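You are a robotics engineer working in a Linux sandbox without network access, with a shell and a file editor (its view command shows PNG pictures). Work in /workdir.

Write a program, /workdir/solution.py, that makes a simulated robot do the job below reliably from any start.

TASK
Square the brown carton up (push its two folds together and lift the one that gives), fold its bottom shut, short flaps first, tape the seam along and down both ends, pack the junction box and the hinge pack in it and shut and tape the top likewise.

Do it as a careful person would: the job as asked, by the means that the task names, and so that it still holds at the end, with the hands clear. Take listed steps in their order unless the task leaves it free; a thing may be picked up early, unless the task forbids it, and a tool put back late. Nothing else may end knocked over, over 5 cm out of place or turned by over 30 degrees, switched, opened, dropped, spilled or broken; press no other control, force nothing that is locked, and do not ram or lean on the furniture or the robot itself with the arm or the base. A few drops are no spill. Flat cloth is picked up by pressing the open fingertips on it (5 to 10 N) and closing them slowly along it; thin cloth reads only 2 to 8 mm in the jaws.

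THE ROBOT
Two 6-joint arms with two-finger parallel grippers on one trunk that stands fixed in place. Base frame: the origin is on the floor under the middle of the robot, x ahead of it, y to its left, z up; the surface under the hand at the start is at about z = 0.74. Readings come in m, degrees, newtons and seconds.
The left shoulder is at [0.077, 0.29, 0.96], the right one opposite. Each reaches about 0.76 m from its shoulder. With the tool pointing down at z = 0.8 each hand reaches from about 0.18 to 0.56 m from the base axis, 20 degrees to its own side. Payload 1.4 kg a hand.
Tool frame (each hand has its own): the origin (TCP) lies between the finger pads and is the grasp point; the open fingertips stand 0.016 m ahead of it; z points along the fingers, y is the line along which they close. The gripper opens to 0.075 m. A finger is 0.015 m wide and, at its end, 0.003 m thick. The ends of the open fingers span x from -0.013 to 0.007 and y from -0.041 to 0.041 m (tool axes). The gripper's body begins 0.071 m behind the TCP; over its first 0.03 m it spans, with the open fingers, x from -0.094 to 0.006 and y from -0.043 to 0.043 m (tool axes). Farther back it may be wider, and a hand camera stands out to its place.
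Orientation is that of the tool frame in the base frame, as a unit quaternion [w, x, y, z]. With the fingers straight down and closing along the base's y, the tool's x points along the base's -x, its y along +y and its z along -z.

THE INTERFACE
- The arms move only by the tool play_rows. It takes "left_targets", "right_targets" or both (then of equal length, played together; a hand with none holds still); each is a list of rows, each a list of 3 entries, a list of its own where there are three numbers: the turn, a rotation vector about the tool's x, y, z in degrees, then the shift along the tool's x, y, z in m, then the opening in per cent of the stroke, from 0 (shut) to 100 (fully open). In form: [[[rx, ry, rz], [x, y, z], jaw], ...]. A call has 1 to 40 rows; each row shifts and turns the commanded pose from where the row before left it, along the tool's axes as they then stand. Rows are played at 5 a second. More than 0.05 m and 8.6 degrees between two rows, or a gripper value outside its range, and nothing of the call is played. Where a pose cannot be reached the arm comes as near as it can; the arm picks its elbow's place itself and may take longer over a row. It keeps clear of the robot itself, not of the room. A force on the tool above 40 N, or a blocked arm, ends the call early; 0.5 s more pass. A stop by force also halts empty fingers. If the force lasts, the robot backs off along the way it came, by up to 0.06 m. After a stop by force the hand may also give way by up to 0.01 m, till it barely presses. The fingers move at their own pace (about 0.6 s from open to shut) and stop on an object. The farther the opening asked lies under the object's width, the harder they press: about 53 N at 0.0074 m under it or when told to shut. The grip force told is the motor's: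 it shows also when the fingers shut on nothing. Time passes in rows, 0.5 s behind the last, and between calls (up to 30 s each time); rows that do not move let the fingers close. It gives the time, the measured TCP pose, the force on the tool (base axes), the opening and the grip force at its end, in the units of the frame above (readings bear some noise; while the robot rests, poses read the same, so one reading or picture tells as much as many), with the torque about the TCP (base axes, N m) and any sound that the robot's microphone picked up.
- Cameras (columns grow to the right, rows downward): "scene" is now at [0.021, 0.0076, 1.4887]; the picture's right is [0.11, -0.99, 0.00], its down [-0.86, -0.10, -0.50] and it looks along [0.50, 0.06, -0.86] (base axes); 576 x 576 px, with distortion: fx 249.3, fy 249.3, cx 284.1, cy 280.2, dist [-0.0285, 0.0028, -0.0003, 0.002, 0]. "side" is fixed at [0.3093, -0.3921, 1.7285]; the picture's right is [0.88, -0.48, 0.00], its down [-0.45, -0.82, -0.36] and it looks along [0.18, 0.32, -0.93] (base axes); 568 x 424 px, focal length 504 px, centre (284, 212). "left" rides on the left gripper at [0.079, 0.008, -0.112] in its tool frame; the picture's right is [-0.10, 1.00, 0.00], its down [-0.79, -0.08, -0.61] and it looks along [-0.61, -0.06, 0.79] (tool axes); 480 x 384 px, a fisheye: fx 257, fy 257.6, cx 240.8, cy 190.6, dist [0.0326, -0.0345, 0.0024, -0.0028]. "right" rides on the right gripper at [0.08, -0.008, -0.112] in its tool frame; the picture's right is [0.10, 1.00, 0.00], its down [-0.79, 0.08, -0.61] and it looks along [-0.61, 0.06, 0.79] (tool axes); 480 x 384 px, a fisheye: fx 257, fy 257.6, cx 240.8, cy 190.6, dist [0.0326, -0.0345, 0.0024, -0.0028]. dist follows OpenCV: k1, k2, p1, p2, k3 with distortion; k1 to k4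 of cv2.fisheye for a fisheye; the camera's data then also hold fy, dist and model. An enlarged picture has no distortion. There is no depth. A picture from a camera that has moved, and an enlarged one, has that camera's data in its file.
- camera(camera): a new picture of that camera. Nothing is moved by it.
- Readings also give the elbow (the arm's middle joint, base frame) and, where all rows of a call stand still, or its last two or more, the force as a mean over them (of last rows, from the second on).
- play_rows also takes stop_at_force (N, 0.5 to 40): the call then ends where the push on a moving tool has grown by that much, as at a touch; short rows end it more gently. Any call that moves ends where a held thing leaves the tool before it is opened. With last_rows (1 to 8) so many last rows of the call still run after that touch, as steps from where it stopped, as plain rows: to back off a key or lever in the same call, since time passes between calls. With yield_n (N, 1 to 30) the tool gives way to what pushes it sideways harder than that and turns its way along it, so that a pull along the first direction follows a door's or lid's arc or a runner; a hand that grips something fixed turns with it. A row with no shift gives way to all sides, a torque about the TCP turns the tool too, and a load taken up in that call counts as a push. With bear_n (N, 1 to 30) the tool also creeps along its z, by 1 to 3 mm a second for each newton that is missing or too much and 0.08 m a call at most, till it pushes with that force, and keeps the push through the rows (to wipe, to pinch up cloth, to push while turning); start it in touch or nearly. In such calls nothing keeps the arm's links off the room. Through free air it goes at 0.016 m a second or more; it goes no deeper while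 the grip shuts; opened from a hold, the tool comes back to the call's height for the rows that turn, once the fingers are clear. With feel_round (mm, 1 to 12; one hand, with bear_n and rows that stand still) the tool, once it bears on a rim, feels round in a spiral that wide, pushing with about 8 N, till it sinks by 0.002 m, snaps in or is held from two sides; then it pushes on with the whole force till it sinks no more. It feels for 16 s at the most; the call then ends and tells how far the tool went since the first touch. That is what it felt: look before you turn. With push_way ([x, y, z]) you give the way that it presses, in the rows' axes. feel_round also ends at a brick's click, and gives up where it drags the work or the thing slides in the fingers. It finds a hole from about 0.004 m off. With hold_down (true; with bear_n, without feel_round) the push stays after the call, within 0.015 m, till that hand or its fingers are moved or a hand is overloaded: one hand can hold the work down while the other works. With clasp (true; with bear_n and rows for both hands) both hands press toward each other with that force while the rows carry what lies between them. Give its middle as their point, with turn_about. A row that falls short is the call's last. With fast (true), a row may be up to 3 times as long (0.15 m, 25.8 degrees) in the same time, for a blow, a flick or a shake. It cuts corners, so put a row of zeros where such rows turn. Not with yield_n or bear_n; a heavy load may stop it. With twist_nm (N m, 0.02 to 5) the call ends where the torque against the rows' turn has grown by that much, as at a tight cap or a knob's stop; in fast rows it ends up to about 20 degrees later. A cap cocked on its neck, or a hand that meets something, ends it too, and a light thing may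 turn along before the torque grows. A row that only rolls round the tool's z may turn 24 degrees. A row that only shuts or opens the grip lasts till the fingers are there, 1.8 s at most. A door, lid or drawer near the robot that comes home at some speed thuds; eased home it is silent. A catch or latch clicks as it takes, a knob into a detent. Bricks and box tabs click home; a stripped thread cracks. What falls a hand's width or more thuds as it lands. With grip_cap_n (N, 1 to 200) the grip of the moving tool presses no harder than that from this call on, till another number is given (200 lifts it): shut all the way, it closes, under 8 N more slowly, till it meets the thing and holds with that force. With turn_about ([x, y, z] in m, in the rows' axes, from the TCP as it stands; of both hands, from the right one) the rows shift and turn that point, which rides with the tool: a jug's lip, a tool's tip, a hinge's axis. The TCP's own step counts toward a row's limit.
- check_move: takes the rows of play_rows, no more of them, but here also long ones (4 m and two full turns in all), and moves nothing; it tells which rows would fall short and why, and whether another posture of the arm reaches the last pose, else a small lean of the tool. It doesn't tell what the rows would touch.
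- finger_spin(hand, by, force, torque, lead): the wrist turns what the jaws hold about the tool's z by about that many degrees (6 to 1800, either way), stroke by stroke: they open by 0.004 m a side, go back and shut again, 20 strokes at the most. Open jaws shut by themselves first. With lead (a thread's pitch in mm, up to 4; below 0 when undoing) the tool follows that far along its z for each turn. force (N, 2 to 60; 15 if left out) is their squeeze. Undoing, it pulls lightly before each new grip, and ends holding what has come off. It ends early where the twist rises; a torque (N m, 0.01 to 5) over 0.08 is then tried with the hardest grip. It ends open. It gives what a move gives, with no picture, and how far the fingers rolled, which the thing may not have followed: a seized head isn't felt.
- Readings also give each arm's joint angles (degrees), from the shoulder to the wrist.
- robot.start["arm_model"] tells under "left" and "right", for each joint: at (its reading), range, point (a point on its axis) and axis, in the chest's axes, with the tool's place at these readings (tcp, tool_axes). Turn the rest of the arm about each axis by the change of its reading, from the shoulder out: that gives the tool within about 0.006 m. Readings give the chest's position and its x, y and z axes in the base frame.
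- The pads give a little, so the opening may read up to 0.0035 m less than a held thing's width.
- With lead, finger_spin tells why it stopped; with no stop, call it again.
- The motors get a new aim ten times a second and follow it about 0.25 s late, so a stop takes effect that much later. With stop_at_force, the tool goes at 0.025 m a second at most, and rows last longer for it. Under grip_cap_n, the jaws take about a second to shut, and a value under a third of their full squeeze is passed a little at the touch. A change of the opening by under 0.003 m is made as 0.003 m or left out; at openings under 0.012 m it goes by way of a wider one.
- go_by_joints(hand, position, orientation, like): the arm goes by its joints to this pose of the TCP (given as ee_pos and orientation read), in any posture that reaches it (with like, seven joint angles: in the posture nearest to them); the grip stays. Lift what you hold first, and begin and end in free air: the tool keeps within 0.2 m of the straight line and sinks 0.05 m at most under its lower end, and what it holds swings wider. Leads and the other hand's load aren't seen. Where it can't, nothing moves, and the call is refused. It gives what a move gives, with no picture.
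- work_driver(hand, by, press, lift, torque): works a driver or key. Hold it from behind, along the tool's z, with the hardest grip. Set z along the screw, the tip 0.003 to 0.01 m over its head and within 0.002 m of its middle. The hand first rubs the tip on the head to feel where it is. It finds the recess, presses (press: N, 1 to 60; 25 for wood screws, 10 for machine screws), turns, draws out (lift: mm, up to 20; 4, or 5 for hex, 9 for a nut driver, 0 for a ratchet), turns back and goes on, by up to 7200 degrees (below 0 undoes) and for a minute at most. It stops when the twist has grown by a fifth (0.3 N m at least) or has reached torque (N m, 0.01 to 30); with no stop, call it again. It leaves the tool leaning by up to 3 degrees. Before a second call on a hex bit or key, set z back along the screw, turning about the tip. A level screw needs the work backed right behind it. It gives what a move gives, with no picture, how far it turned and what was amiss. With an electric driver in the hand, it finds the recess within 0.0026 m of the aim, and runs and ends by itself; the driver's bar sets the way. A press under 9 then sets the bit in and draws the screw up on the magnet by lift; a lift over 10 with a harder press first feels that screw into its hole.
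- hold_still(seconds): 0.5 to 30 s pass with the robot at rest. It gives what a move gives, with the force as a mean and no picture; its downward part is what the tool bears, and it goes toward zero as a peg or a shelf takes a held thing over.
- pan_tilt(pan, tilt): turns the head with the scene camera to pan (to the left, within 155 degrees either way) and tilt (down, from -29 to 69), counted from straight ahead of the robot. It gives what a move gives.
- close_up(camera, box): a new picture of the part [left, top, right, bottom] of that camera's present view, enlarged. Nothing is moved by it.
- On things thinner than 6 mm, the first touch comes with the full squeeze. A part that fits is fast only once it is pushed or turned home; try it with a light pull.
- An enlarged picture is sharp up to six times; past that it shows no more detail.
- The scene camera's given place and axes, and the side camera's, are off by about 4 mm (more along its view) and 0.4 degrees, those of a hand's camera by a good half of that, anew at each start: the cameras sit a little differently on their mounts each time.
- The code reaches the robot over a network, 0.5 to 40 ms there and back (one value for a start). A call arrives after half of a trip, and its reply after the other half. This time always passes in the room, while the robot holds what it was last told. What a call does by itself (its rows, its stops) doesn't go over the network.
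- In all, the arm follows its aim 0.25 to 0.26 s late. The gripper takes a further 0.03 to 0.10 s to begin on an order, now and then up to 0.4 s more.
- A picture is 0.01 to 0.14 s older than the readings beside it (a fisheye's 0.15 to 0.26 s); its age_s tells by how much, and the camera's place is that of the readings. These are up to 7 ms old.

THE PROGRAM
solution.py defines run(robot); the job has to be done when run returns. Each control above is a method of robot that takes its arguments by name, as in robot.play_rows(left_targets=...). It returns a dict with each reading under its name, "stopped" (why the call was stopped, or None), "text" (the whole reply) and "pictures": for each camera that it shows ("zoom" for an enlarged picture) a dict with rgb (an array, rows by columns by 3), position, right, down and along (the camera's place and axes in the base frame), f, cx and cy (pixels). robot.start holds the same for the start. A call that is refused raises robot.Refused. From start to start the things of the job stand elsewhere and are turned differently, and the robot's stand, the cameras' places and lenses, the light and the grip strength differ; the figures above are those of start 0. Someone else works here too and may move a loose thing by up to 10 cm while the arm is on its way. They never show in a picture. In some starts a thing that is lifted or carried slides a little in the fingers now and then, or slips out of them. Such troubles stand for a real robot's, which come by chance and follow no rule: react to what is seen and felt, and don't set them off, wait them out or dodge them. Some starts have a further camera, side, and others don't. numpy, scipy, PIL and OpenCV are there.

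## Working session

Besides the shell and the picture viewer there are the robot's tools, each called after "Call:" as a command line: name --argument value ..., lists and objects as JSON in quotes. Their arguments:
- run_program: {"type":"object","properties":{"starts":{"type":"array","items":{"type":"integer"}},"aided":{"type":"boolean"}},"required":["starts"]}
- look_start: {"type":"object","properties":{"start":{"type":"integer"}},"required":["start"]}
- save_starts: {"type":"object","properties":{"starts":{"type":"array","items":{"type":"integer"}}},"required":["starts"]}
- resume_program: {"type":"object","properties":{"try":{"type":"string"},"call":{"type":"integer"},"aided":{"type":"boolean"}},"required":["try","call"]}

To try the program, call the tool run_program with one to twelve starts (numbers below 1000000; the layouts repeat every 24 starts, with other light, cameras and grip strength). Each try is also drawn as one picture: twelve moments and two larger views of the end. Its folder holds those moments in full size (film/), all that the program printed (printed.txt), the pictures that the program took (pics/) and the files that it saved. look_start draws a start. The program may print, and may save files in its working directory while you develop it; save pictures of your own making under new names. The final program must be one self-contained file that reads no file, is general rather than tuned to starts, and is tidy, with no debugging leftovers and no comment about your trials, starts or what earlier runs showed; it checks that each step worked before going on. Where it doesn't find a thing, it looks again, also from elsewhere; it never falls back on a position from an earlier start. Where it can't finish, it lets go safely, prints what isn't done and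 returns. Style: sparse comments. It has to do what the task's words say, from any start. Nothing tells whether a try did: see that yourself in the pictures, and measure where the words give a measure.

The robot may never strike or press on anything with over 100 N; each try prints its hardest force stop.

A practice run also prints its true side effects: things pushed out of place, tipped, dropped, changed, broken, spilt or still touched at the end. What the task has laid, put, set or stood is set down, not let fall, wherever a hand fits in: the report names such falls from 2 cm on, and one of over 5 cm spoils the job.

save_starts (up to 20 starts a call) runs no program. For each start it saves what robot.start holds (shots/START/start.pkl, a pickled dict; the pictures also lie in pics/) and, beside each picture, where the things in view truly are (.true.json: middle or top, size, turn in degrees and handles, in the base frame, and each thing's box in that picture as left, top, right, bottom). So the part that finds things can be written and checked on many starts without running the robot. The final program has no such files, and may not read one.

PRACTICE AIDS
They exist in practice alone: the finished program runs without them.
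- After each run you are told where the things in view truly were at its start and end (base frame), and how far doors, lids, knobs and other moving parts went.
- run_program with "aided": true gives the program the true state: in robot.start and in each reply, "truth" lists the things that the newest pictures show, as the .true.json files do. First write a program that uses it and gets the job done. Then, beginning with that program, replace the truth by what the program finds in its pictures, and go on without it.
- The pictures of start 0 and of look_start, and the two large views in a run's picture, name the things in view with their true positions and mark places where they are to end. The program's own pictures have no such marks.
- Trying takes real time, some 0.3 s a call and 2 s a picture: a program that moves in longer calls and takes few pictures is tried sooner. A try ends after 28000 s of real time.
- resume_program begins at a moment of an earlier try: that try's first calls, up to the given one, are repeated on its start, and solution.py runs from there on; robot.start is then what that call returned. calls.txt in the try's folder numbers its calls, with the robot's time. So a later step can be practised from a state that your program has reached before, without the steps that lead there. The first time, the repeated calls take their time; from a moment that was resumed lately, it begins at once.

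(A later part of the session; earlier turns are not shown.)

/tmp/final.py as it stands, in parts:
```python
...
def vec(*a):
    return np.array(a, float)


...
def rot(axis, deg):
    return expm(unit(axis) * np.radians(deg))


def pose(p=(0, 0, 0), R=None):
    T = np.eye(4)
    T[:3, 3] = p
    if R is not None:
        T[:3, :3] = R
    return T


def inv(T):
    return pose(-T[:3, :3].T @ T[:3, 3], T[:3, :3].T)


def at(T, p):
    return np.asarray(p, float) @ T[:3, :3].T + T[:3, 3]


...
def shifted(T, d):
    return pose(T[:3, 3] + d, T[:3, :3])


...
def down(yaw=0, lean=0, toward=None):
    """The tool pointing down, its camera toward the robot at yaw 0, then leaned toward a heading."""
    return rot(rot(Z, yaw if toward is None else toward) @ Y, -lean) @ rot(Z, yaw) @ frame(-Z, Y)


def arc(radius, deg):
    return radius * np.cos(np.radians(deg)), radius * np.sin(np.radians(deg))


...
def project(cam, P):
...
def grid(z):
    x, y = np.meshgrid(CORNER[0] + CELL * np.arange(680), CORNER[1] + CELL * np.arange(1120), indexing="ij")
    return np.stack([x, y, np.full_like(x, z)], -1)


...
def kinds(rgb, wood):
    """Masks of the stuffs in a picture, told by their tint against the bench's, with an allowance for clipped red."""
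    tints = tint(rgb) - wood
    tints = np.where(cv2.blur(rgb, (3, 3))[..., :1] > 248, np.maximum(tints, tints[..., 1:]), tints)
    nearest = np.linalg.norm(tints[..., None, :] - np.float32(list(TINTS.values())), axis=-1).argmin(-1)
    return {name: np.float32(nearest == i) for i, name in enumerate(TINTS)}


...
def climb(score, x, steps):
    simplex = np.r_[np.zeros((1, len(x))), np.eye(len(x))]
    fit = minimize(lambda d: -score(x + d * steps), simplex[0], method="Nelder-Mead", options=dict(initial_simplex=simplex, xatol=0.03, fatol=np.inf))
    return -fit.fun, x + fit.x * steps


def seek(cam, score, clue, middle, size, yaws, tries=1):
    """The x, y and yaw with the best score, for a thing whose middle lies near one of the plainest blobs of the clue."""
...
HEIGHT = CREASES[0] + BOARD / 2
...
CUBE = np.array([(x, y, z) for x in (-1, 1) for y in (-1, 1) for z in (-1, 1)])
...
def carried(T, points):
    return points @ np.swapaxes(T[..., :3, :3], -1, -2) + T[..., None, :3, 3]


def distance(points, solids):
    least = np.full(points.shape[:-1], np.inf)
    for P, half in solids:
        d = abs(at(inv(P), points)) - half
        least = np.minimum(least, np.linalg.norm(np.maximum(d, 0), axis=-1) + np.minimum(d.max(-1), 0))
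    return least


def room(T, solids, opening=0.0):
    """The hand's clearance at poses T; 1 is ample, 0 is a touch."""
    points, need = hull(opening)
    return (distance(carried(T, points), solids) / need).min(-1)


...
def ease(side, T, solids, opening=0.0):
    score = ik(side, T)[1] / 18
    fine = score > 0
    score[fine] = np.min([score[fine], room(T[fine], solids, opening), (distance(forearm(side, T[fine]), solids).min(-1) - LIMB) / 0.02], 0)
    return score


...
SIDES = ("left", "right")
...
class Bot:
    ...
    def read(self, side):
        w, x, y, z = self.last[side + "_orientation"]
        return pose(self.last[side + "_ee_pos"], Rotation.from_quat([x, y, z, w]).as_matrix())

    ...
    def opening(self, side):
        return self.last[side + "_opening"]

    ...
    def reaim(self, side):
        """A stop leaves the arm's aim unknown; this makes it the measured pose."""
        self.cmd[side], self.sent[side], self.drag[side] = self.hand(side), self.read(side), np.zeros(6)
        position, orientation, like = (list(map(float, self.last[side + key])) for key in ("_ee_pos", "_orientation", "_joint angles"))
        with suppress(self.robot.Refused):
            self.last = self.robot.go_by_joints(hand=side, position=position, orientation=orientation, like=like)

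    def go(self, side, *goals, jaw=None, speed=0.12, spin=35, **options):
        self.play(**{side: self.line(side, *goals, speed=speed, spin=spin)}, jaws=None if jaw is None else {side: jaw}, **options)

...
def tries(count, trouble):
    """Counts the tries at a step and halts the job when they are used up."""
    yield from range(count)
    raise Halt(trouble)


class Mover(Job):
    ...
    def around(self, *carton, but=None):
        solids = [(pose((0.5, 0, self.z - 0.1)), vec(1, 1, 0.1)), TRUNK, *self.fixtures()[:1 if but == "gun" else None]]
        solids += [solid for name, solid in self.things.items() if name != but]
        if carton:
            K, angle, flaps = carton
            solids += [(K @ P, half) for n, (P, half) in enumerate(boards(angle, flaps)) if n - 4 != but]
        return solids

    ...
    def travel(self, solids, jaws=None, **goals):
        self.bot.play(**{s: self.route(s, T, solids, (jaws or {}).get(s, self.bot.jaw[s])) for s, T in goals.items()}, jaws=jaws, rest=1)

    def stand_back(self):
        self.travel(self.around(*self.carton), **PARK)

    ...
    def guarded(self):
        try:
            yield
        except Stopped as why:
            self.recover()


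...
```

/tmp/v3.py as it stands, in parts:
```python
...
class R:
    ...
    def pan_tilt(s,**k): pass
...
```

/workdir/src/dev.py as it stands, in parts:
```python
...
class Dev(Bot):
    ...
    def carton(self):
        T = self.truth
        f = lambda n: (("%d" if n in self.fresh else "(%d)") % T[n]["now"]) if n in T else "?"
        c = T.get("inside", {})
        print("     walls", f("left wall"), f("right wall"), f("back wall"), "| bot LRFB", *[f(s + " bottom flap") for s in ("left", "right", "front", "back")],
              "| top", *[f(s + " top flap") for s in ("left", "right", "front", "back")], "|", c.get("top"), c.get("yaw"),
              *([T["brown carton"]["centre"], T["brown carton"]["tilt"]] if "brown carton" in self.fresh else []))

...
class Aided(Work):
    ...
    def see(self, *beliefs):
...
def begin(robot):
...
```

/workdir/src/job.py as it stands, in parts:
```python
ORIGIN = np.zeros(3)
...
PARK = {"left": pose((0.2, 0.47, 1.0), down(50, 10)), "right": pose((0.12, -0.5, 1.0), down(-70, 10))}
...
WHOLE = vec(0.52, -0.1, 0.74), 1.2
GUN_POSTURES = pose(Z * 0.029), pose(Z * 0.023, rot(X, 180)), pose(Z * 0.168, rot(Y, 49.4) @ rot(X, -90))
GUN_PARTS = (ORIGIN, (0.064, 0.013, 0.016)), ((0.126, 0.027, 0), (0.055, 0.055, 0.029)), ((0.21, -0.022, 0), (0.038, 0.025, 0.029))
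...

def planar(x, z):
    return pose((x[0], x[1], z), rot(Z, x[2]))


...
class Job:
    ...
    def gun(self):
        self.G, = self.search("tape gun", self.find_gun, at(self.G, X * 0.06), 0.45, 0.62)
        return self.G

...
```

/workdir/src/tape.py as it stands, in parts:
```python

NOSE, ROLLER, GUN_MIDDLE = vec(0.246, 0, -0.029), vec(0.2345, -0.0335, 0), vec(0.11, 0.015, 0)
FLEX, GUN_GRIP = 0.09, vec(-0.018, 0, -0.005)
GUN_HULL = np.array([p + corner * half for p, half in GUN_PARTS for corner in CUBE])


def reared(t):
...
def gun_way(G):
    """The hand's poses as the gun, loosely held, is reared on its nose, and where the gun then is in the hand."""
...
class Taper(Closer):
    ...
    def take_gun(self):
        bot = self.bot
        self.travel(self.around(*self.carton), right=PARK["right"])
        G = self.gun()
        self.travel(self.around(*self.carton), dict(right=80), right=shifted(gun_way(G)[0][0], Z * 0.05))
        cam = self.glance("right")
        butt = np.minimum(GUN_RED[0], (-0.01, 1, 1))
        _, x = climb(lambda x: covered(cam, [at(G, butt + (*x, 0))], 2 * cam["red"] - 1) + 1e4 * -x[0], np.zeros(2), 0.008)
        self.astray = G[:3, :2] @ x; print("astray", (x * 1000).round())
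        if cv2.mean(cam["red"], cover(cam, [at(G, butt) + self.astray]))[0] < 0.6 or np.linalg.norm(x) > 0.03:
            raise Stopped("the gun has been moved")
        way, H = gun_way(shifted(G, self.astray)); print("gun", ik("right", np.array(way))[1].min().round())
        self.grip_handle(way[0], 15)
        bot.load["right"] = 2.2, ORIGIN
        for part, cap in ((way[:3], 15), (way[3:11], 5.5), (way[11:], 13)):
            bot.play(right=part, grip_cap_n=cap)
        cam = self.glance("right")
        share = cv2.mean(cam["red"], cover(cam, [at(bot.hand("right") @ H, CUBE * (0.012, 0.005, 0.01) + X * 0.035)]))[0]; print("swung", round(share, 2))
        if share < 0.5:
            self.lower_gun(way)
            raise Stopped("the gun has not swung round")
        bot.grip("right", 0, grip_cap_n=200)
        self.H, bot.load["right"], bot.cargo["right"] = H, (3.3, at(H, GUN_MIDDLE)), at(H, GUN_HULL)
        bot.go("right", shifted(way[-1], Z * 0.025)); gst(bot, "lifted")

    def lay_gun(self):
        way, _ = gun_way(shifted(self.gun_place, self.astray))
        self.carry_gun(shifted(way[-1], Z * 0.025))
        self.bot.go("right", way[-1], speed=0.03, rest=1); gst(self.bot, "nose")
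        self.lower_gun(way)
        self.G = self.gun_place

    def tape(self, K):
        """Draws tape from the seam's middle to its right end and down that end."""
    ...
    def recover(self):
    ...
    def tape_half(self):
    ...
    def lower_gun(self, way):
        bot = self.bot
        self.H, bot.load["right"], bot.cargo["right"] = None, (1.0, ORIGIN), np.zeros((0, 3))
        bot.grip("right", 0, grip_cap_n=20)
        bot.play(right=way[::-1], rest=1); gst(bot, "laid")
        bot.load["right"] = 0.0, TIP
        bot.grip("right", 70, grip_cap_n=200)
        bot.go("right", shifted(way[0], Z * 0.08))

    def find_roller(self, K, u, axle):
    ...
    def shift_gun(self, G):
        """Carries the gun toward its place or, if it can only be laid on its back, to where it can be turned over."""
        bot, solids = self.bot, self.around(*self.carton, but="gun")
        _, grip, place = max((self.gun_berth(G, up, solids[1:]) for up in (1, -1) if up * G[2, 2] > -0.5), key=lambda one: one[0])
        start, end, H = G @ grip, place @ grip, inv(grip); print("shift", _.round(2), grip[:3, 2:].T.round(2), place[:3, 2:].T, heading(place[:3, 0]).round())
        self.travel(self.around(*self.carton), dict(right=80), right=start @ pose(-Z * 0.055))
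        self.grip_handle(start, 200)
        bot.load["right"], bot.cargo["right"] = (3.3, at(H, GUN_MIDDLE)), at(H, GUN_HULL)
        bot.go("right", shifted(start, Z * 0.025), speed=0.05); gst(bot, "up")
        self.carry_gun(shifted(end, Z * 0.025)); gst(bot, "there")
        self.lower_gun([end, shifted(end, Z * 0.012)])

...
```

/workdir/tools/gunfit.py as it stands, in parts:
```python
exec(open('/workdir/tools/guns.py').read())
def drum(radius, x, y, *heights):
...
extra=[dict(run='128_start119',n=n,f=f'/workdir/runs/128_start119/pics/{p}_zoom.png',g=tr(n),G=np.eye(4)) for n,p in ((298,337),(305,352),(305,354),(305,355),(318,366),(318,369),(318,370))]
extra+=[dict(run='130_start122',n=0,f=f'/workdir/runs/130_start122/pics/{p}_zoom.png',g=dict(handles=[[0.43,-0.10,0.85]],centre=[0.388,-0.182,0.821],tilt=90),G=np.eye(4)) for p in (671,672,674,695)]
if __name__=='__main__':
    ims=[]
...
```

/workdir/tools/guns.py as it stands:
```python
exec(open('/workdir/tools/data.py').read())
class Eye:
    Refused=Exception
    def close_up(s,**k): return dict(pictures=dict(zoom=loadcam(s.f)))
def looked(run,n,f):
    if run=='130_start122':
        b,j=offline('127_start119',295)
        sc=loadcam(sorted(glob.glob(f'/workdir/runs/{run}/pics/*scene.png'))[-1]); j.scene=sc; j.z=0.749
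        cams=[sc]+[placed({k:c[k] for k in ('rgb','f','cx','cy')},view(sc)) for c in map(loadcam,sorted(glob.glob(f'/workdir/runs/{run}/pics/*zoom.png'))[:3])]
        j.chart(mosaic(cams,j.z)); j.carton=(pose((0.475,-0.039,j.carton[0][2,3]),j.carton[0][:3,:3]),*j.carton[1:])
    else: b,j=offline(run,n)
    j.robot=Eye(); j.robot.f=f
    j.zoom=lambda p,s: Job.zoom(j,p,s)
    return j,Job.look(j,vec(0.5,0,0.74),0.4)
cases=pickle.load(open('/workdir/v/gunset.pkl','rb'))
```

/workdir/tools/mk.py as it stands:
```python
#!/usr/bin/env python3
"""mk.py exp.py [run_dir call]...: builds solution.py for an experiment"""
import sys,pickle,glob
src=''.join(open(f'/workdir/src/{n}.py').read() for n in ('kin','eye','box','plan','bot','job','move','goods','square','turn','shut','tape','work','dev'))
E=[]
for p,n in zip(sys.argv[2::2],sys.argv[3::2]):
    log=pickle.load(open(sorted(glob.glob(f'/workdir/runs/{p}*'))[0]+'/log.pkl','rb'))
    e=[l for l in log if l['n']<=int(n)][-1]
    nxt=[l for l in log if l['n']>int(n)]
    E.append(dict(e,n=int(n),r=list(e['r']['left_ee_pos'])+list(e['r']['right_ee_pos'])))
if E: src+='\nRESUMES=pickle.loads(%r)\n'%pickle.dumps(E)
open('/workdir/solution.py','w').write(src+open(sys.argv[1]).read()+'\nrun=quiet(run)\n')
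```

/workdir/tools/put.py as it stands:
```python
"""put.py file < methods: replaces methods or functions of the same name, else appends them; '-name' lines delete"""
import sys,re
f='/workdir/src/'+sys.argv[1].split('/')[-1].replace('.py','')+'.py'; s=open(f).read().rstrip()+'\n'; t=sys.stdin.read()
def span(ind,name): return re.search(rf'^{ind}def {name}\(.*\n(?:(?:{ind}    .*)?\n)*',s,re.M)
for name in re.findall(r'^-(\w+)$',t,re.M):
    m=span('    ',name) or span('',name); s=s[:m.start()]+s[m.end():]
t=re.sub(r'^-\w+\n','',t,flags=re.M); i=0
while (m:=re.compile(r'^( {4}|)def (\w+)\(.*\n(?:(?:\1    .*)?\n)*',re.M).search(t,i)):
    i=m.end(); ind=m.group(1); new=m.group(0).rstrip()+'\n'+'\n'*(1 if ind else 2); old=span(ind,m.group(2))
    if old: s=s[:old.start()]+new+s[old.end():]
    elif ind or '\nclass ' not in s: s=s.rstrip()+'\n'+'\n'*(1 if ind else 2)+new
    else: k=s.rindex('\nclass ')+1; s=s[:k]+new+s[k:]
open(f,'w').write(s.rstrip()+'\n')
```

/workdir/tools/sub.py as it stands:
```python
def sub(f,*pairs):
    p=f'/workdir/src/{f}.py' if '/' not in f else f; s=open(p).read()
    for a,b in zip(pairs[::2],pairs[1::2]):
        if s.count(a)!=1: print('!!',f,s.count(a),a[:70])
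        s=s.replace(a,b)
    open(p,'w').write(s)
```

```bash
cd /workdir; python3 - <<'E'
exec(open('tools/sub.py').read())
s=open('src/job.py').read()
a=s.index('GUN_POSTURES ='); b=s.index('def planar')
s=s[:a]+'''

def drum(radius, middle, *heights):
    return np.array([(x, y, z) for x, y in zip(*arc(radius, np.arange(0, 360, 15))) for z in heights]) + middle


ROLL, ROLLER, NOSE, GUN_MIDDLE = vec(0.126, 0.027, 0), vec(0.2345, -0.0335, 0), vec(0.246, 0, -0.029), vec(0.11, 0.015, 0)
HANDLE = np.r_[CUBE * (0.0625, 0.012, 0.01), CUBE * (0.0625, 0.007, 0.015)] + X * 0.002
PLATE = np.array([(x, y, -0.029) for x, y in ((0.05, -0.015), (0.05, 0.04), (0.16, 0.04), (0.235, -0.04))])
RED, TAPE, STEEL = 1, 2, 3
GUN_SHAPES = ((HANDLE, RED), (drum(0.036, ROLL, 0.025), RED), (drum(0.013, ROLL, 0.03), RED), (drum(0.036, ROLL, -0.025), RED),
              (drum(0.055, ROLL, -0.024, 0.024), TAPE), (drum(0.012, ROLLER, -0.024, 0.024), TAPE), (PLATE, STEEL))
GUN_SKIN = np.vstack([shape for shape, _ in GUN_SHAPES])
GUN_PARTS = (ORIGIN, (0.064, 0.013, 0.016)), (ROLL, (0.055, 0.055, 0.029)), ((0.21, -0.022, 0), (0.038, 0.025, 0.029))
GUN_TILTS = (0, 0), (-5, 180), (49, -90), (14, -90), (-21, -90), (-6, 90)


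def resting(x, z):
    """The gun at an x, y, yaw, pitch and roll with its lowest point at z; its own x runs along the handle to the nose."""
    R = rot(Z, x[2]) @ rot(Y, x[3]) @ rot(X, x[4])
    return pose((x[0], x[1], z - (GUN_SKIN @ R[2]).min()), R)


def draw_gun(cam, G):
    eye, picture = at(inv(G), cam["position"]), np.zeros(cam["rgb"].shape[:2], np.uint8)
    order = lambda middle: (round(middle[2], 3) * eye[2], -np.linalg.norm(middle - eye))
    for shape, stuff in sorted(GUN_SHAPES, key=lambda part: order(part[0].mean(0))):
        cv2.fillConvexPoly(picture, cv2.convexHull(np.int32(project(cam, at(G, shape)) * 16)), stuff, shift=4)
    return picture


'''+s[b:]
open('src/job.py','w').write(s)
sub('/workdir/src/job.py','at(self.G, X * 0.06), 0.45, 0.62)','at(self.G, X * 0.06), 0.45, 0.55)')
sub('/workdir/src/tape.py','''NOSE, ROLLER, GUN_MIDDLE = vec(0.246, 0, -0.029), vec(0.2345, -0.0335, 0), vec(0.11, 0.015, 0)
''','','GUN_RED[0]','HANDLE','''for corner in CUBE])
''','''for corner in CUBE])
GUN_LAYS = (0, 0), (180, 0), (-20, 70), (20, -70)
''','''        bot.go("right", shifted(way[0], Z * 0.08))
''','''        back = way[0] @ pose(-Z * 0.05 * abs(way[0][2, 1]))
        bot.go("right", back, shifted(back, Z * 0.08))
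''','''max((self.gun_berth(G, up, solids[1:]) for up in (1, -1) if up * G[2, 2] > -0.5), key''','''max((self.gun_berth(G, *rolls, solids) for rolls in GUN_LAYS), key''')
E
python3 tools/put.py job <<'E'
    def find_gun(self, cam):
        """The gun lying flat or, where the picture is plainly against that, at whatever tilt."""
        seen = kinds(cam["rgb"], self.wood)
        stuff = np.uint8(seen["red"] + 2 * seen["tape"] + 3 * seen["wood"])
        worth = (-0.3, 1, -1, -1), (-0.1, -0.5, 0.5, -0.5), (0, -0.5, -0.5, 0)
        score = lambda x: (tally(x) * worth).sum()
        share = lambda x: score(x) / max(tally(x).sum(1) @ np.max(worth, 1), 0.004 * cam["f"] ** 2)

        def tally(x):
            drawn = draw_gun(cam, resting(x, self.z))
            return cv2.calcHist([drawn, stuff], [0, 1], drawn, [3, 4], [1, 4, 0, 4])

        def place(tilt, along, size):
            middle = at(resting([0, 0, 0, *tilt], self.z + along / 4), (along, along / 5, 0))
            return np.r_[seek(cam, lambda x: score([*x, *tilt]), seen["red"], middle, size, range(-180, 180, 15))[1], tilt]

        x, steps = place(GUN_TILTS[0], 0.07, 0.2), vec(0.01, 0.01, 4, 12, 15)
        if share(x) < 0.78 and seen["red"].sum() > 100:
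            fits = [climb(score, place(tilt, *seed), steps)[1] for tilt in GUN_TILTS for seed in ((0, 0.07), (0.06, 0.2))]
            value, tilted = climb(score, max(fits, key=score), -steps)
            x = tilted if value > 1.08 * score(x) else x
        return share(x), resting(x, self.z)
E
python3 tools/put.py tape <<'E'
    def restore_gun(self):
        """Brings a gun that has slipped back to its place, right side up."""
        for _ in tries(9, "the tape gun cannot be put back"):
            self.travel(self.around(*self.carton), right=PARK["right"])
            G = self.gun(); print("restore", G[:3, 3], Rotation.from_matrix(G[:3, :3]).as_euler("ZYX", True).round())
            if abs(at(G - self.gun_place, GUN_SKIN)).max() < 0.04:
                return
            with self.guarded():
                if G[2, 2] < -0.97 and ease("right", np.array(gun_way(G)[0]), self.around(*self.carton, but="gun")[1:], 0.06).min() > 0.2:
                    self.take_gun()
                    self.lay_gun()
                else:
                    self.shift_gun(G)

    def gun_berth(self, G, roll, twist, solids):
        """The best grip on the handle and place for laying the gun down at this roll, the hand rolled by twist, and their score."""
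        posture, spots = resting([0, 0, 0, 0, roll], 0), grid(self.z)[120:440:24, 40:560:32].reshape(-1, 3)
        places = np.array([pose(p, rot(Z, turn)) for p in spots for turn in range(0, 360, 20)]) @ posture
        if roll < 90:
            places[0] = pose((*self.gun_place[:2, 3], self.z), self.gun_place[:3, :3]) @ posture
            worth = 1 - abs(twist) / 400 - np.linalg.norm(places - places[0], axis=(1, 2)) / (1 + abs(twist) / 20)
        else:
            worth = np.min([ease("right", places @ inv(posture) @ T, solids[1:], 0.06) for T in gun_way(posture)[0][::17]], 0).clip(max=0.7)
        points = carried(places, GUN_HULL)
        x, y, _ = np.moveaxis(at(inv(self.bench), points), -1, 0)
        worth += 20 * np.min([x - 0.02, y + 1.1, distance(points, solids[1:]) - 0.03, 0 * x], (0, 2)) - np.linalg.norm(places - G, axis=(1, 2)) / 10
        holds = [pose(X * along, rot(X, twist - roll)) @ pose(Z * (0.003 if twist else -0.003)) for along in (0.025, 0)]
        grips = np.array([hold @ pose(R=down(flip, lean)) for hold in holds for flip in (0, 180) for lean in range(-30, 61, 10)])
        head = [(pose(p), vec(*half)) for p, half in GUN_PARTS[1:]]
        serve = lambda P: np.min([room(grips, head, 0.06), *(ease("right", shifted(P, Z * h) @ grips, solids, 0.06) for h in (0, 0.05))], 0)
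        best = np.argsort(-worth)[:200 if twist else 40]
        score = 3 * np.minimum([serve(places[n]) for n in best], serve(G).clip(max=0.5)) + worth[best, None] + grips[:, 0, 3]
        n, grip = np.unravel_index(score.argmax(), score.shape); print("berth", roll, score.max().round(2), serve(G)[grip].round(2), serve(places[best[n]])[grip].round(2), best[n], grip)
        return score.max(), grips[grip], places[best[n]]
E
cat > /tmp/b.py <<'E'
__name__='x'
exec(open('/workdir/tools/guns.py').read())
src=open('/workdir/tools/gunfit.py').read(); exec(src[src.index("L=logof"):src.index("if __name__")])
for c in [extra[i] for i in (0,1,2,3,4,7,10)]+[c for c in cases if c['run']>'124' and (c['run'][-3:],c['n']) in (('105',279),('107',299),('t99',308),('118',266),('119',295))]:
    j,cam=looked(c['run'],c['n'],c['f']); t=time.time(); v,G=Job.find_gun(j,cam); t1=time.time()
    if c['n']==0: j.carton=(pose((0.475,-0.039,j.z+HEIGHT),j.carton[0][:3,:3]),90,np.full(8,90.)); j.things={}
    print(c['run'],c['n'],round(v,2),G[:3,3].round(3),Rotation.from_matrix(G[:3,:3]).as_euler('ZYX',True).round(),((G[:3,3]-c['g']['handles'][0])*1000).round(),round(t1-t,1))
    j.G=G; solids=j.around(*j.carton,but='gun')
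    _,grip,place=max((j.gun_berth(G,*r,solids) for r in GUN_LAYS),key=lambda o:o[0])
    print('   ->',place[:3,3].round(3),Rotation.from_matrix(place[:3,:3]).as_euler('ZYX',True).round(),'home',j.gun_place[:2,3].round(3),round(time.time()-t1,1))
E
python3 /tmp/b.py
```

```text
128_start119 298 0.8 [ 0.472 -0.196  0.913] [-91.  49. -90.] [ -2.   6. -27.] 3.5
berth 0 -6.84 -2.55 -0.43 0 9
berth 180 2.0 0.53 1.65 1758 31
berth -20 2.08 0.69 0.63 1044 8
berth 20 -5.96 -2.19 -1.73 0 9
   -> [ 0.34  -0.52   0.796] [  0.   0. -20.] home [ 0.277 -0.682] 3.9
128_start119 305 0.78 [ 0.619 -0.212  0.779] [-139.  -22.  -89.] [-4.  3. -2.] 3.9
berth 0 -2.61 -1.03 -1.03 55 19
berth 180 -2.08 -0.87 -0.87 2046 2
berth -20 -2.75 -1.06 -0.92 1152 16
berth 20 -4.78 -1.78 -0.55 0 16
   -> [ 0.43  -0.36   0.775] [-120.    0.  180.] home [ 0.277 -0.682] 3.8
128_start119 305 0.63 [ 0.619 -0.209  0.78 ] [-137.  -21.  -89.] [-4.  6. -1.] 3.3
berth 0 -2.61 -1.03 -1.03 55 19
berth 180 -1.81 -0.77 0.39 2046 24
berth -20 -2.47 -0.97 -0.92 1152 16
berth 20 -4.44 -1.67 -0.55 0 16
   -> [ 0.43  -0.36   0.775] [-120.    0.  180.] home [ 0.277 -0.682] 3.8
128_start119 305 0.78 [ 0.619 -0.211  0.779] [-139.  -22.  -89.] [-4.  4. -2.] 3.7
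berth 0 -2.61 -1.03 -1.03 55 19
berth 180 -2.08 -0.87 -0.87 2046 2
berth -20 -2.69 -1.04 -0.92 1152 16
berth 20 -4.73 -1.77 -0.55 0 16
   -> [ 0.43  -0.36   0.775] [-120.    0.  180.] home [ 0.277 -0.682] 3.8
128_start119 318 0.58 [ 0.584 -0.128  0.774] [-155.    0.    0.] [-5.  4. -4.] 3.7
berth 0 0.34 -0.05 0.25 361 16
berth 180 -7.17 -2.53 -1.3 1528 20
berth -20 -4.28 -0.44 -1.57 1152 0
berth 20 -7.28 -2.62 -0.7 0 0
   -> [ 0.28  -0.68   0.774] [20.  0.  0.] home [ 0.277 -0.682] 3.8
130_start122 0 0.8 [ 0.41  -0.104  0.873] [-112.   20.  -89.] [-20.  -4.  23.] 3.4
berth 0 -8.13 -2.88 -0.13 684 9
berth 180 0.33 -0.06 -0.01 1740 6
berth -20 1.54 1.47 0.39 810 32
berth 20 -10.43 -3.65 -1.77 396 9
   -> [ 0.31 -0.36  0.8 ] [  0.   0. -20.] home [ 0.277 -0.682] 3.3
130_start122 0 0.84 [ 0.416 -0.104  0.866] [-115.   17.  -90.] [-14.  -4.  16.] 3.6
berth 0 -8.41 -2.98 -1.3 684 0
berth 180 0.39 -0.04 0.13 1740 25
berth -20 1.54 1.23 0.39 810 32
berth 20 -9.93 -3.48 -1.73 396 35
   -> [ 0.31 -0.36  0.8 ] [  0.   0. -20.] home [ 0.277 -0.682] 3.4
126_start105 279 0.87 [ 0.311 -0.398  0.752] [ 26.  -4. 179.] [8. 4. 3.] 3.6
berth 0 -10.07 -3.6 -2.55 0 39
berth 180 2.19 0.77 0.77 1676 5
berth -20 -1.26 -0.51 0.33 2050 21
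berth 20 -2.96 -1.17 -0.5 0 30
   -> [ 0.4   -0.48   0.761] [ 40.   0. 180.] home [ 0.439 -0.496] 3.7
126_start107 299 0.94 [ 0.449 -0.36   0.769] [70.  0.  0.] [ 7.  4. -6.] 0.3
berth 0 2.32 0.77 0.77 0 5
berth 180 -11.03 -3.82 1.12 2353 6
berth -20 -8.67 -3.1 -1.77 0 9
berth 20 -2.18 -0.93 -0.7 89 0
   -> [ 0.286 -0.584  0.769] [-25.   0.   0.] home [ 0.286 -0.584] 3.5
126_start99 308 0.89 [ 0.314 -0.405  0.761] [23.  0.  0.] [-1.  6.  1.] 0.2
berth 0 2.44 0.77 0.77 0 5
berth 180 -8.8 -3.07 -1.12 1696 39
berth -20 -0.49 -0.41 0.44 0 29
berth 20 0.53 -0.03 0.18 1927 14
   -> [ 0.465 -0.493  0.761] [-12.   0.   0.] home [ 0.465 -0.493] 3.6
127_start118 266 0.89 [ 0.333 -0.521  0.767] [-1.  0.  0.] [ 6. -2. -6.] 0.3
berth 0 2.52 0.77 0.77 0 5
berth 180 -10.66 -3.7 0.77 1046 5
berth -20 -4.01 -1.6 0.44 0 29
berth 20 -0.08 -0.27 -0.15 1116 34
   -> [ 0.325 -0.487  0.767] [1. 0. 0.] home [ 0.325 -0.487] 3.6
127_start119 295 0.82 [ 0.473 -0.196  0.913] [-91.  49. -90.] [-2.  4. -5.] 3.5
berth 0 -6.97 -2.59 -0.43 0 9
berth 180 1.94 0.48 1.65 1758 31
berth -20 2.08 0.67 0.63 1044 8
berth 20 -6.02 -2.21 -1.73 0 9
   -> [ 0.34  -0.52   0.796] [  0.   0. -20.] home [ 0.277 -0.682] 3.7
```

```bash
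cd /workdir; cat exp/e66.py; grep -n "class Aided" -A42 src/dev.py | cut -c1-150; python3 tools/mk.py exp/e66.py
```

```text
def run(robot):
    b,j=begin(robot)
    try:
        j.prepare()
    finally:
        b.last=robot.pan_tilt(pan=120,tilt=0); b.after()
150:class Aided(Work):
151-    flipped, hybrid = False, False
152-
153-    def zoom(self, point, size):
154-        close = self.robot.close_up
155-        def spy(**k):
156-            r = close(**k); self.bot.note(r); return r
157-        self.robot.close_up = spy
158-        try: return Work.zoom(self, point, size)
159-        finally: del self.robot.close_up
160-
161-    def look(self, point, size):
162-        global CAM
163-        CAM = Work.look(self, point, size)
164-        return CAM
165-
166-    def see(self, *beliefs):
167-        beliefs = beliefs or [self.carton]
168-        K, a, f = Work.see(self, *beliefs)
169-        if not self.bot.truth:
170-            print(f"[{self.robot.n}] see", K[:2, 3].round(3), round(heading(K[:3, 0])), round(a), f[4:].round()); return K, a, f
171-        T, th, g = self.truly()
172-        pickle.dump(dict(cam={k: v for k, v in CAM.items() if k not in ("shade", "pale", *TINTS)}, wood=self.wood, leaflet=self.leaflet, z=self.z,
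173-        print(re.sub(" +", " ", f"[{self.robot.n}] see {K[:2, 3].round(3)} {heading(K[:3, 0]):.0f} err {((K - T)[:3, 3] * 1000).round().astype(int
174-        if self.hybrid:
175-            self.carton = K, a, g
176-        return self.carton
177-
178-    def truly(self):
179-        K, a, f = cartontruth(self.bot)
180-        alike = [(K, a, f), (K @ pose(R=rot(Z, 180)), 180 - a, f[[4, 7, 6, 5, 0, 3, 2, 1]])]
181-        alike += [(K @ pose((0, 0, arc(SHORT, a)[1] - SHORT), rot(Y, 180)), a, f[[2, 3, 0, 1, 6, 7, 4, 5]]) for K, a, f in alike]
182-        return max(alike, key=lambda c: (c[0][:3, :3] * self.carton[0][:3, :3]).sum())
183-
184-
185-def begin(robot):
186-    if "RESUMES" in globals():
187-        globals()["RESUME"] = min(RESUMES, key=lambda e: np.linalg.norm(np.r_[robot.start["left_ee_pos"], robot.start["right_ee_pos"]] - e["r"]))
188-    b = Dev(robot)
189-    j = Aided(b)
190-    b.job = j
191-    if "RESUME" in globals():
192-        vars(j).update(RESUME["job"])
```

Call:
run_program --starts '[122]' --aided true

```text
start 122: the program ran to its end; ended at 57 s after 43 calls; force stops 0; side effects: none; picture: runs/131_start122/film.png
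truly, at the start (base frame, m): brown carton middle [0.451, -0.108, 0.751], turned -91.0 degrees; junction box middle [0.464, 0.092, 0.77], turned -3.0 degrees; brown carton inside top [0.411, -0.108, 0.823], turned -91.0 degrees; hinge pack middle [0.573, 0.054, 0.766], turned 57.0 degrees; brown carton back bottom flap middle [0.368, -0.247, 0.76], turned to 0.0 degrees (shut 90.0, open 0.0); brown carton front bottom flap middle [0.37, -0.107, 0.751], turned to 0.0 degrees (shut 90.0, open 0.0); brown carton left bottom flap middle [0.374, -0.077, 0.757], turned to 0.0 degrees (shut 90.0, open 0.0); brown carton back wall middle [0.449, -0.248, 0.76], turned to 178.0 degrees (shut 90.0, open 0.0); brown carton left wall middle [0.451, -0.078, 0.757], turned to 2.0 degrees (shut 90.0, open 0.0); brown carton back top flap middle [0.53, -0.249, 0.76], turned to 0.0 degrees (shut 90.0, open 0.0); brown carton front top flap middle [0.532, -0.109, 0.751], turned to 0.0 degrees (shut 90.0, open 0.0); brown carton left top flap middle [0.529, -0.079, 0.757], turned to 0.0 degrees (shut 90.0, open 0.0); red tape gun middle [0.415, -0.498, 0.778], turned 11.0 degrees; leaflet middle [0.757, -0.242, 0.882], turned -103.0 degrees
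truly, at the end (base frame, m): brown carton middle [0.451, -0.108, 0.751], turned -91.0 degrees; junction box middle [0.464, 0.092, 0.77], turned -3.0 degrees; brown carton inside top [0.411, -0.108, 0.823], turned -91.0 degrees; hinge pack middle [0.573, 0.054, 0.766], turned 57.0 degrees; red tape gun middle [0.415, -0.498, 0.778], turned 11.0 degrees; brown carton right bottom flap middle [0.371, -0.277, 0.753], turned to -0.0 degrees (shut 90.0, open 0.0); brown carton back bottom flap middle [0.368, -0.247, 0.76], turned to 0.0 degrees (shut 90.0, open 0.0)
truly, parts that move: brown carton back bottom flap turns from 90 (shut) to 0 (open) degrees: 0 at the start, 0 to 0 on the way, 0 at the end; brown carton front bottom flap turns from 90 (shut) to 0 (open) degrees: 0 at the start, 0 to 0 on the way, 0 at the end; brown carton left bottom flap turns from 90 (shut) to 0 (open) degrees: 0 at the start, 0 to 0 on the way, 0 at the end; brown carton back wall turns from 90 (shut) to 0 (open) degrees: 178 at the start, 178 to 178 on the way, 178 at the end; brown carton left wall turns from 90 (shut) to 0 (open) degrees: 2 at the start, 2 to 2 on the way, 2 at the end; brown carton back top flap turns from 90 (shut) to 0 (open) degrees: 0 at the start, 0 to 0 on the way, 0 at the end; brown carton front top flap turns from 90 (shut) to 0 (open) degrees: 0 at the start, 0 to 0 on the way, 0 at the end; brown carton left top flap turns from 90 (shut) to 0 (open) degrees: 0 at the start, 0 to 0 on the way, 0 at the end
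```

```bash
cd /workdir; cat > exp/e70.py <<'E'
def run(robot):
    b,j=begin(robot)
    b.robot.n=605
    for s in SIDES: b.reaim(s); b.jaw[s]=min(100,b.opening(s)/0.00075)
    j.things={}; j.drag=2.0; j.G=j.gun_place.copy()
    j.carton=pose((0.475,-0.039,j.z+HEIGHT),rot(Z,-105)@rot(X,90)),90,np.full(8,90.)
    try:
        j.recover(); j.see(); j.restore_gun(); j.see(); j.tape_half(); j.stand_back(); j.see()
    except Halt as e: print('HALT',e); j.recover(); j.see()
    finally:
        robot.pan_tilt(pan=120,tilt=0)
E
python3 tools/mk.py exp/e70.py 131_start122 43; grep -n "def gst" -A10 src/dev.py | cut -c1-200
```

```text
226:def gst(b, tag):
227-    if not b.truth: return print(b.robot.n, tag)
228-    G = guntruth(b); K, th, f = cartontruth(b)
229-    K = b.job.truly()[0]; I = lambda v: " ".join(str(int(round(x))) for x in np.ravel(v))
230-    print(b.robot.n, tag, "K", I(K[:2, 3] * 1000), I(heading(K[:3, 0])), "roller", I((at(inv(K) @ G, GROL) - Y * HEIGHT) * 1000), "hat", I([np.degrees(np.arctan2(G[0, 2], -G[1, 2])), np.degrees(np
231-          "" if "red tape gun" in b.fresh else "STALE")
232-
233-
234-
235-def gs(b, e):
236-    if not b.truth: return
```

Call:
resume_program --try "130_start122" --call 605 --aided true

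```text
start 122: the program ran to its end; ended at 1339 s after 122 calls; force stops 0; side effects: none; picture: runs/132_start122/film.png
truly, at the start (base frame, m): brown carton middle [0.451, -0.108, 0.751], turned -91.0 degrees; junction box middle [0.464, 0.092, 0.77], turned -3.0 degrees; brown carton inside top [0.411, -0.108, 0.823], turned -91.0 degrees; hinge pack middle [0.573, 0.054, 0.766], turned 57.0 degrees; brown carton back bottom flap middle [0.368, -0.247, 0.76], turned to 0.0 degrees (shut 90.0, open 0.0); brown carton front bottom flap middle [0.37, -0.107, 0.751], turned to 0.0 degrees (shut 90.0, open 0.0); brown carton left bottom flap middle [0.374, -0.077, 0.757], turned to 0.0 degrees (shut 90.0, open 0.0); brown carton back wall middle [0.449, -0.248, 0.76], turned to 178.0 degrees (shut 90.0, open 0.0); brown carton left wall middle [0.451, -0.078, 0.757], turned to 2.0 degrees (shut 90.0, open 0.0); brown carton back top flap middle [0.53, -0.249, 0.76], turned to 0.0 degrees (shut 90.0, open 0.0); brown carton front top flap middle [0.532, -0.109, 0.751], turned to 0.0 degrees (shut 90.0, open 0.0); brown carton left top flap middle [0.529, -0.079, 0.757], turned to 0.0 degrees (shut 90.0, open 0.0); red tape gun middle [0.415, -0.498, 0.778], turned 11.0 degrees; leaflet middle [0.757, -0.242, 0.882], turned -103.0 degrees
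truly, at the end (base frame, m): brown carton middle [0.409, -0.002, 0.797], turned 61.0 degrees; junction box middle [0.424, -0.048, 0.777], turned 59.0 degrees; brown carton inside top [0.472, -0.037, 0.757], turned 61.0 degrees; hinge pack middle [0.487, -0.08, 0.773], turned 64.0 degrees; red tape gun middle [0.404, -0.382, 0.799], turned -4.0 degrees; brown carton right top flap middle [0.507, 0.022, 0.838], turned to 90.0 degrees (shut 90.0, open 0.0); brown carton left top flap middle [0.44, -0.092, 0.838], turned to 90.0 degrees (shut 90.0, open 0.0); brown carton front top flap middle [0.44, -0.02, 0.842], turned to 90.3 degrees (shut 90.0, open 0.0); brown carton left wall middle [0.424, -0.124, 0.797], turned to 87.4 degrees (shut 90.0, open 0.0); brown carton right wall middle [0.523, 0.054, 0.797], turned to 87.4 degrees (shut 90.0, open 0.0); brown carton back top flap middle [0.506, -0.05, 0.842], turned to 90.3 degrees (shut 90.0, open 0.0); brown carton left bottom flap middle [0.44, -0.092, 0.755], turned to 89.7 degrees (shut 90.0, open 0.0); brown carton front bottom flap middle [0.44, -0.02, 0.751], turned to 90.0 degrees (shut 90.0, open 0.0); brown carton back wall middle [0.537, -0.067, 0.797], turned to 92.6 degrees (shut 90.0, open 0.0); brown carton back bottom flap middle [0.506, -0.05, 0.751], turned to 90.0 degrees (shut 90.0, open 0.0)
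truly, parts that move: brown carton back bottom flap turns from 90 (shut) to 0 (open) degrees: 0 at the start, -25.9 to 90.4 on the way, 90 at the end; brown carton front bottom flap turns from 90 (shut) to 0 (open) degrees: 0 at the start, 0 to 90.4 on the way, 90 at the end; brown carton left bottom flap turns from 90 (shut) to 0 (open) degrees: 0 at the start, 0 to 104.6 on the way, 89.7 at the end; brown carton back wall turns from 90 (shut) to 0 (open) degrees: 178 at the start, 45 to 178 on the way, 92.6 at the end; brown carton left wall turns from 90 (shut) to 0 (open) degrees: 2 at the start, 2 to 135 on the way, 87.4 at the end; brown carton back top flap turns from 90 (shut) to 0 (open) degrees: 0 at the start, -2.6 to 90.3 on the way, 90.3 at the end; brown carton front top flap turns from 90 (shut) to 0 (open) degrees: 0 at the start, -5.3 to 90.4 on the way, 90.3 at the end; brown carton left top flap turns from 90 (shut) to 0 (open) degrees: 0 at the start, -2.6 to 99 on the way, 90 at the end
```

```bash
cd /workdir; cut -c1-200 runs/132_start122/out.txt | head -110
```

```text
<carton 0.93> [613] see [ 0.478 -0.034] -116 err [ 2 2 -10] [0 0 1] a 88/87 f [90 90 90 90]/[90 90 90 90]
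!! again tape gun 0.027572626912987976
!! moved tape gun
restore [ 0.4245 -0.1074  0.8565] [-115.   17.  -90.]
berth 0 -8.64 -3.13 -0.36 0 9
berth 180 0.36 -0.06 2.12 1740 12
berth -20 1.61 1.09 0.37 1116 32
berth 20 -9.35 -3.3 -1.74 0 35
shift 1.61 [[ 0.17  0.98 -0.  ]
 [ 0.   -0.    0.  ]] [[ 0.      0.342   0.9397]
 [ 0.34   -0.36    0.7901]] 0.0
623 handle K473,-35,797 ypr61,0,90 a87 f90,0,90,90,90,90,90,90 R-85,43,-9 F-1,-1,2 o22
624 up K 473 -35 -119 roller 322 -51 -32 hat 156 87 158 F 0 1 -6 
!! route right 12.0 1
625 there K 473 -35 -119 roller 193 21 -235 hat -174 -180 108 F 1 1 0 
627 laid K 473 -35 -119 roller 196 28 -241 hat -176 -176 108 F -4 2 9 
!r-5 !r-8 !! moved tape gun
restore [ 0.3158 -0.3779  0.7738] [  1. -22. -91.]
berth 0 -0.27 -0.36 -0.22 0 13
berth 180 -2.46 -0.99 0.79 1315 32
berth -20 2.09 1.3 1.09 1458 4
berth 20 -8.58 -3.06 -1.29 0 39
shift 2.09 [[ 0.17  0.98 -0.  ]
 [ 0.02 -0.    0.  ]] [[ 0.      0.342   0.9397]
 [ 0.37   -0.28    0.7901]] 0.0
635 handle R-363,-25,57 F-2,0,1 o34
!! recover the handle is not in the hand
restore [ 0.3165 -0.3767  0.7746] [ -1. -21. -90.]
berth 0 -0.19 -0.34 -0.22 0 13
berth 180 -2.41 -0.97 0.96 1315 31
berth -20 2.11 0.54 0.64 1116 5
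berth 20 -8.74 -3.11 -1.29 0 39
shift 2.11 [[ 0.34  0.94 -0.  ]
 [ 0.02 -0.    0.  ]] [[ 0.      0.342   0.9397]
 [ 0.34   -0.36    0.7901]] 0.0
right hand out of reach, approached as far as the arm can: row 12 (row 12: the arm would meet the robot's body; short by 0.011 m and 3.0 degrees) !! stopped {'right': "row 12 (row 12: the arm would me
right hand out of reach, approached as far as the arm can: row 1 (row 1: the arm would meet the robot's body; short by 0.01 m and 0.0 degrees) !! stopped {'right': "row 1 (row 1: the arm would meet th
648 handle R-387,23,28 F0,0,0 o0
!! recover the handle is not in the hand
restore [ 0.3133 -0.3724  0.7841] [ -2. -17. -89.]
berth 0 -0.13 -0.31 -0.22 0 13
berth 180 -2.07 -0.86 0.96 1315 31
berth -20 2.11 0.94 0.64 1116 5
berth 20 -9.22 -3.27 -1.29 0 39
shift 2.11 [[ 0.34  0.94 -0.  ]
 [ 0.02 -0.    0.  ]] [[ 0.      0.342   0.9397]
 [ 0.34   -0.36    0.7901]] 0.0
658 handle R-376,-17,35 F-3,0,30 o34
!! recover the handle is not in the hand
restore [ 0.3171 -0.3771  0.7754] [ -3. -21. -90.]
berth 0 -0.27 -0.28 -0.24 1045 35
berth 180 -2.28 -0.93 0.79 1315 32
berth -20 2.11 0.58 0.64 1116 5
berth 20 -8.79 -3.13 -1.29 0 39
shift 2.11 [[ 0.34  0.94 -0.  ]
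 [ 0.02 -0.    0.  ]] [[ 0.      0.342   0.9397]
 [ 0.34   -0.36    0.7901]] 0.0
right hand out of reach, approached as far as the arm can: row 12 (row 12: the arm would meet the robot's body; short by 0.008 m and 2.0 degrees) !! stopped {'right': "row 12 (row 12: the arm would me
right hand out of reach, approached as far as the arm can: row 1 (row 1: the arm would meet the robot's body; short by 0.011 m and 0.0 degrees) !! stopped {'right': "row 1 (row 1: the arm would meet t
671 handle R-385,21,27 F0,0,0 o0
!! recover the handle is not in the hand
restore [ 0.3156 -0.3748  0.7817] [ -4. -18. -90.]
berth 0 0.2 -0.2 0.19 0 32
berth 180 -2.12 -0.87 0.96 1315 31
berth -20 2.11 0.83 0.64 1116 5
berth 20 -9.12 -3.24 -1.29 0 39
shift 2.11 [[ 0.34  0.94 -0.  ]
 [ 0.02 -0.    0.  ]] [[ 0.      0.342   0.9397]
 [ 0.34   -0.36    0.7901]] 0.0
right hand out of reach, approached as far as the arm can: row 2 (row 2: the arm would meet the robot's body; short by 0.004 m and 0.0 degrees) !! stopped {'right': "row 2 (row 2: the arm would meet t
682 handle R-370,14,34 F0,0,0 o0
!! recover the handle is not in the hand
restore [ 0.3146 -0.373   0.7844] [ -4. -17. -89.]
berth 0 -0.03 -0.24 -0.27 0 34
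berth 180 -2.01 -0.84 0.96 1315 31
berth -20 2.11 0.95 0.64 1116 5
berth 20 -9.25 -3.28 -1.29 0 39
shift 2.11 [[ 0.34  0.94 -0.  ]
 [ 0.02 -0.    0.  ]] [[ 0.      0.342   0.9397]
 [ 0.34   -0.36    0.7901]] 0.0
692 handle R-375,-18,34 F-3,0,28 o34
!! recover the handle is not in the hand
restore [ 0.3167 -0.3746  0.7806] [ -5. -18. -90.]
berth 0 0.06 -0.24 0.19 0 32
berth 180 -2.09 -0.86 0.96 1315 31
berth -20 2.11 0.79 0.64 1116 5
berth 20 -9.06 -3.22 -1.29 0 39
shift 2.11 [[ 0.34  0.94 -0.  ]
 [ 0.02 -0.    0.  ]] [[ 0.      0.342   0.9397]
 [ 0.34   -0.36    0.7901]] 0.0
right hand out of reach, approached as far as the arm can: row 2 (row 2: the arm would meet the robot's body; short by 0.011 m and 1.0 degrees) !! stopped {'right': "row 2 (row 2: the arm would meet t
704 handle R-372,19,32 F0,0,0 o0
!! recover the handle is not in the hand
restore [ 0.3162 -0.3743  0.7818] [ -5. -18. -90.]
berth 0 -0.02 -0.27 0.19 0 32
berth 180 -1.95 -0.82 0.96 1315 31
berth -20 2.11 0.83 0.64 1116 5
berth 20 -9.13 -3.24 -1.29 0 39
shift 2.11 [[ 0.34  0.94 -0.  ]
 [ 0.02 -0.    0.  ]] [[ 0.      0.342   0.9397]
 [ 0.34   -0.36    0.7901]] 0.0
right hand out of reach, approached as far as the arm can: row 3 (row 3: the arm would meet the robot's body; short by 0.012 m and 1.0 degrees) !! stopped {'right': "row 3 (row 3: the arm would meet t
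715 handle R-370,12,35 F0,0,0 o0
!! recover the handle is not in the hand
HALT the tape gun cannot be put back
[726] see [ 0.474 -0.032] -118 err [ 1 3 -10] [0 0 1] a 88/87 f [90 90 90 90]/[90 90 90 90]
```

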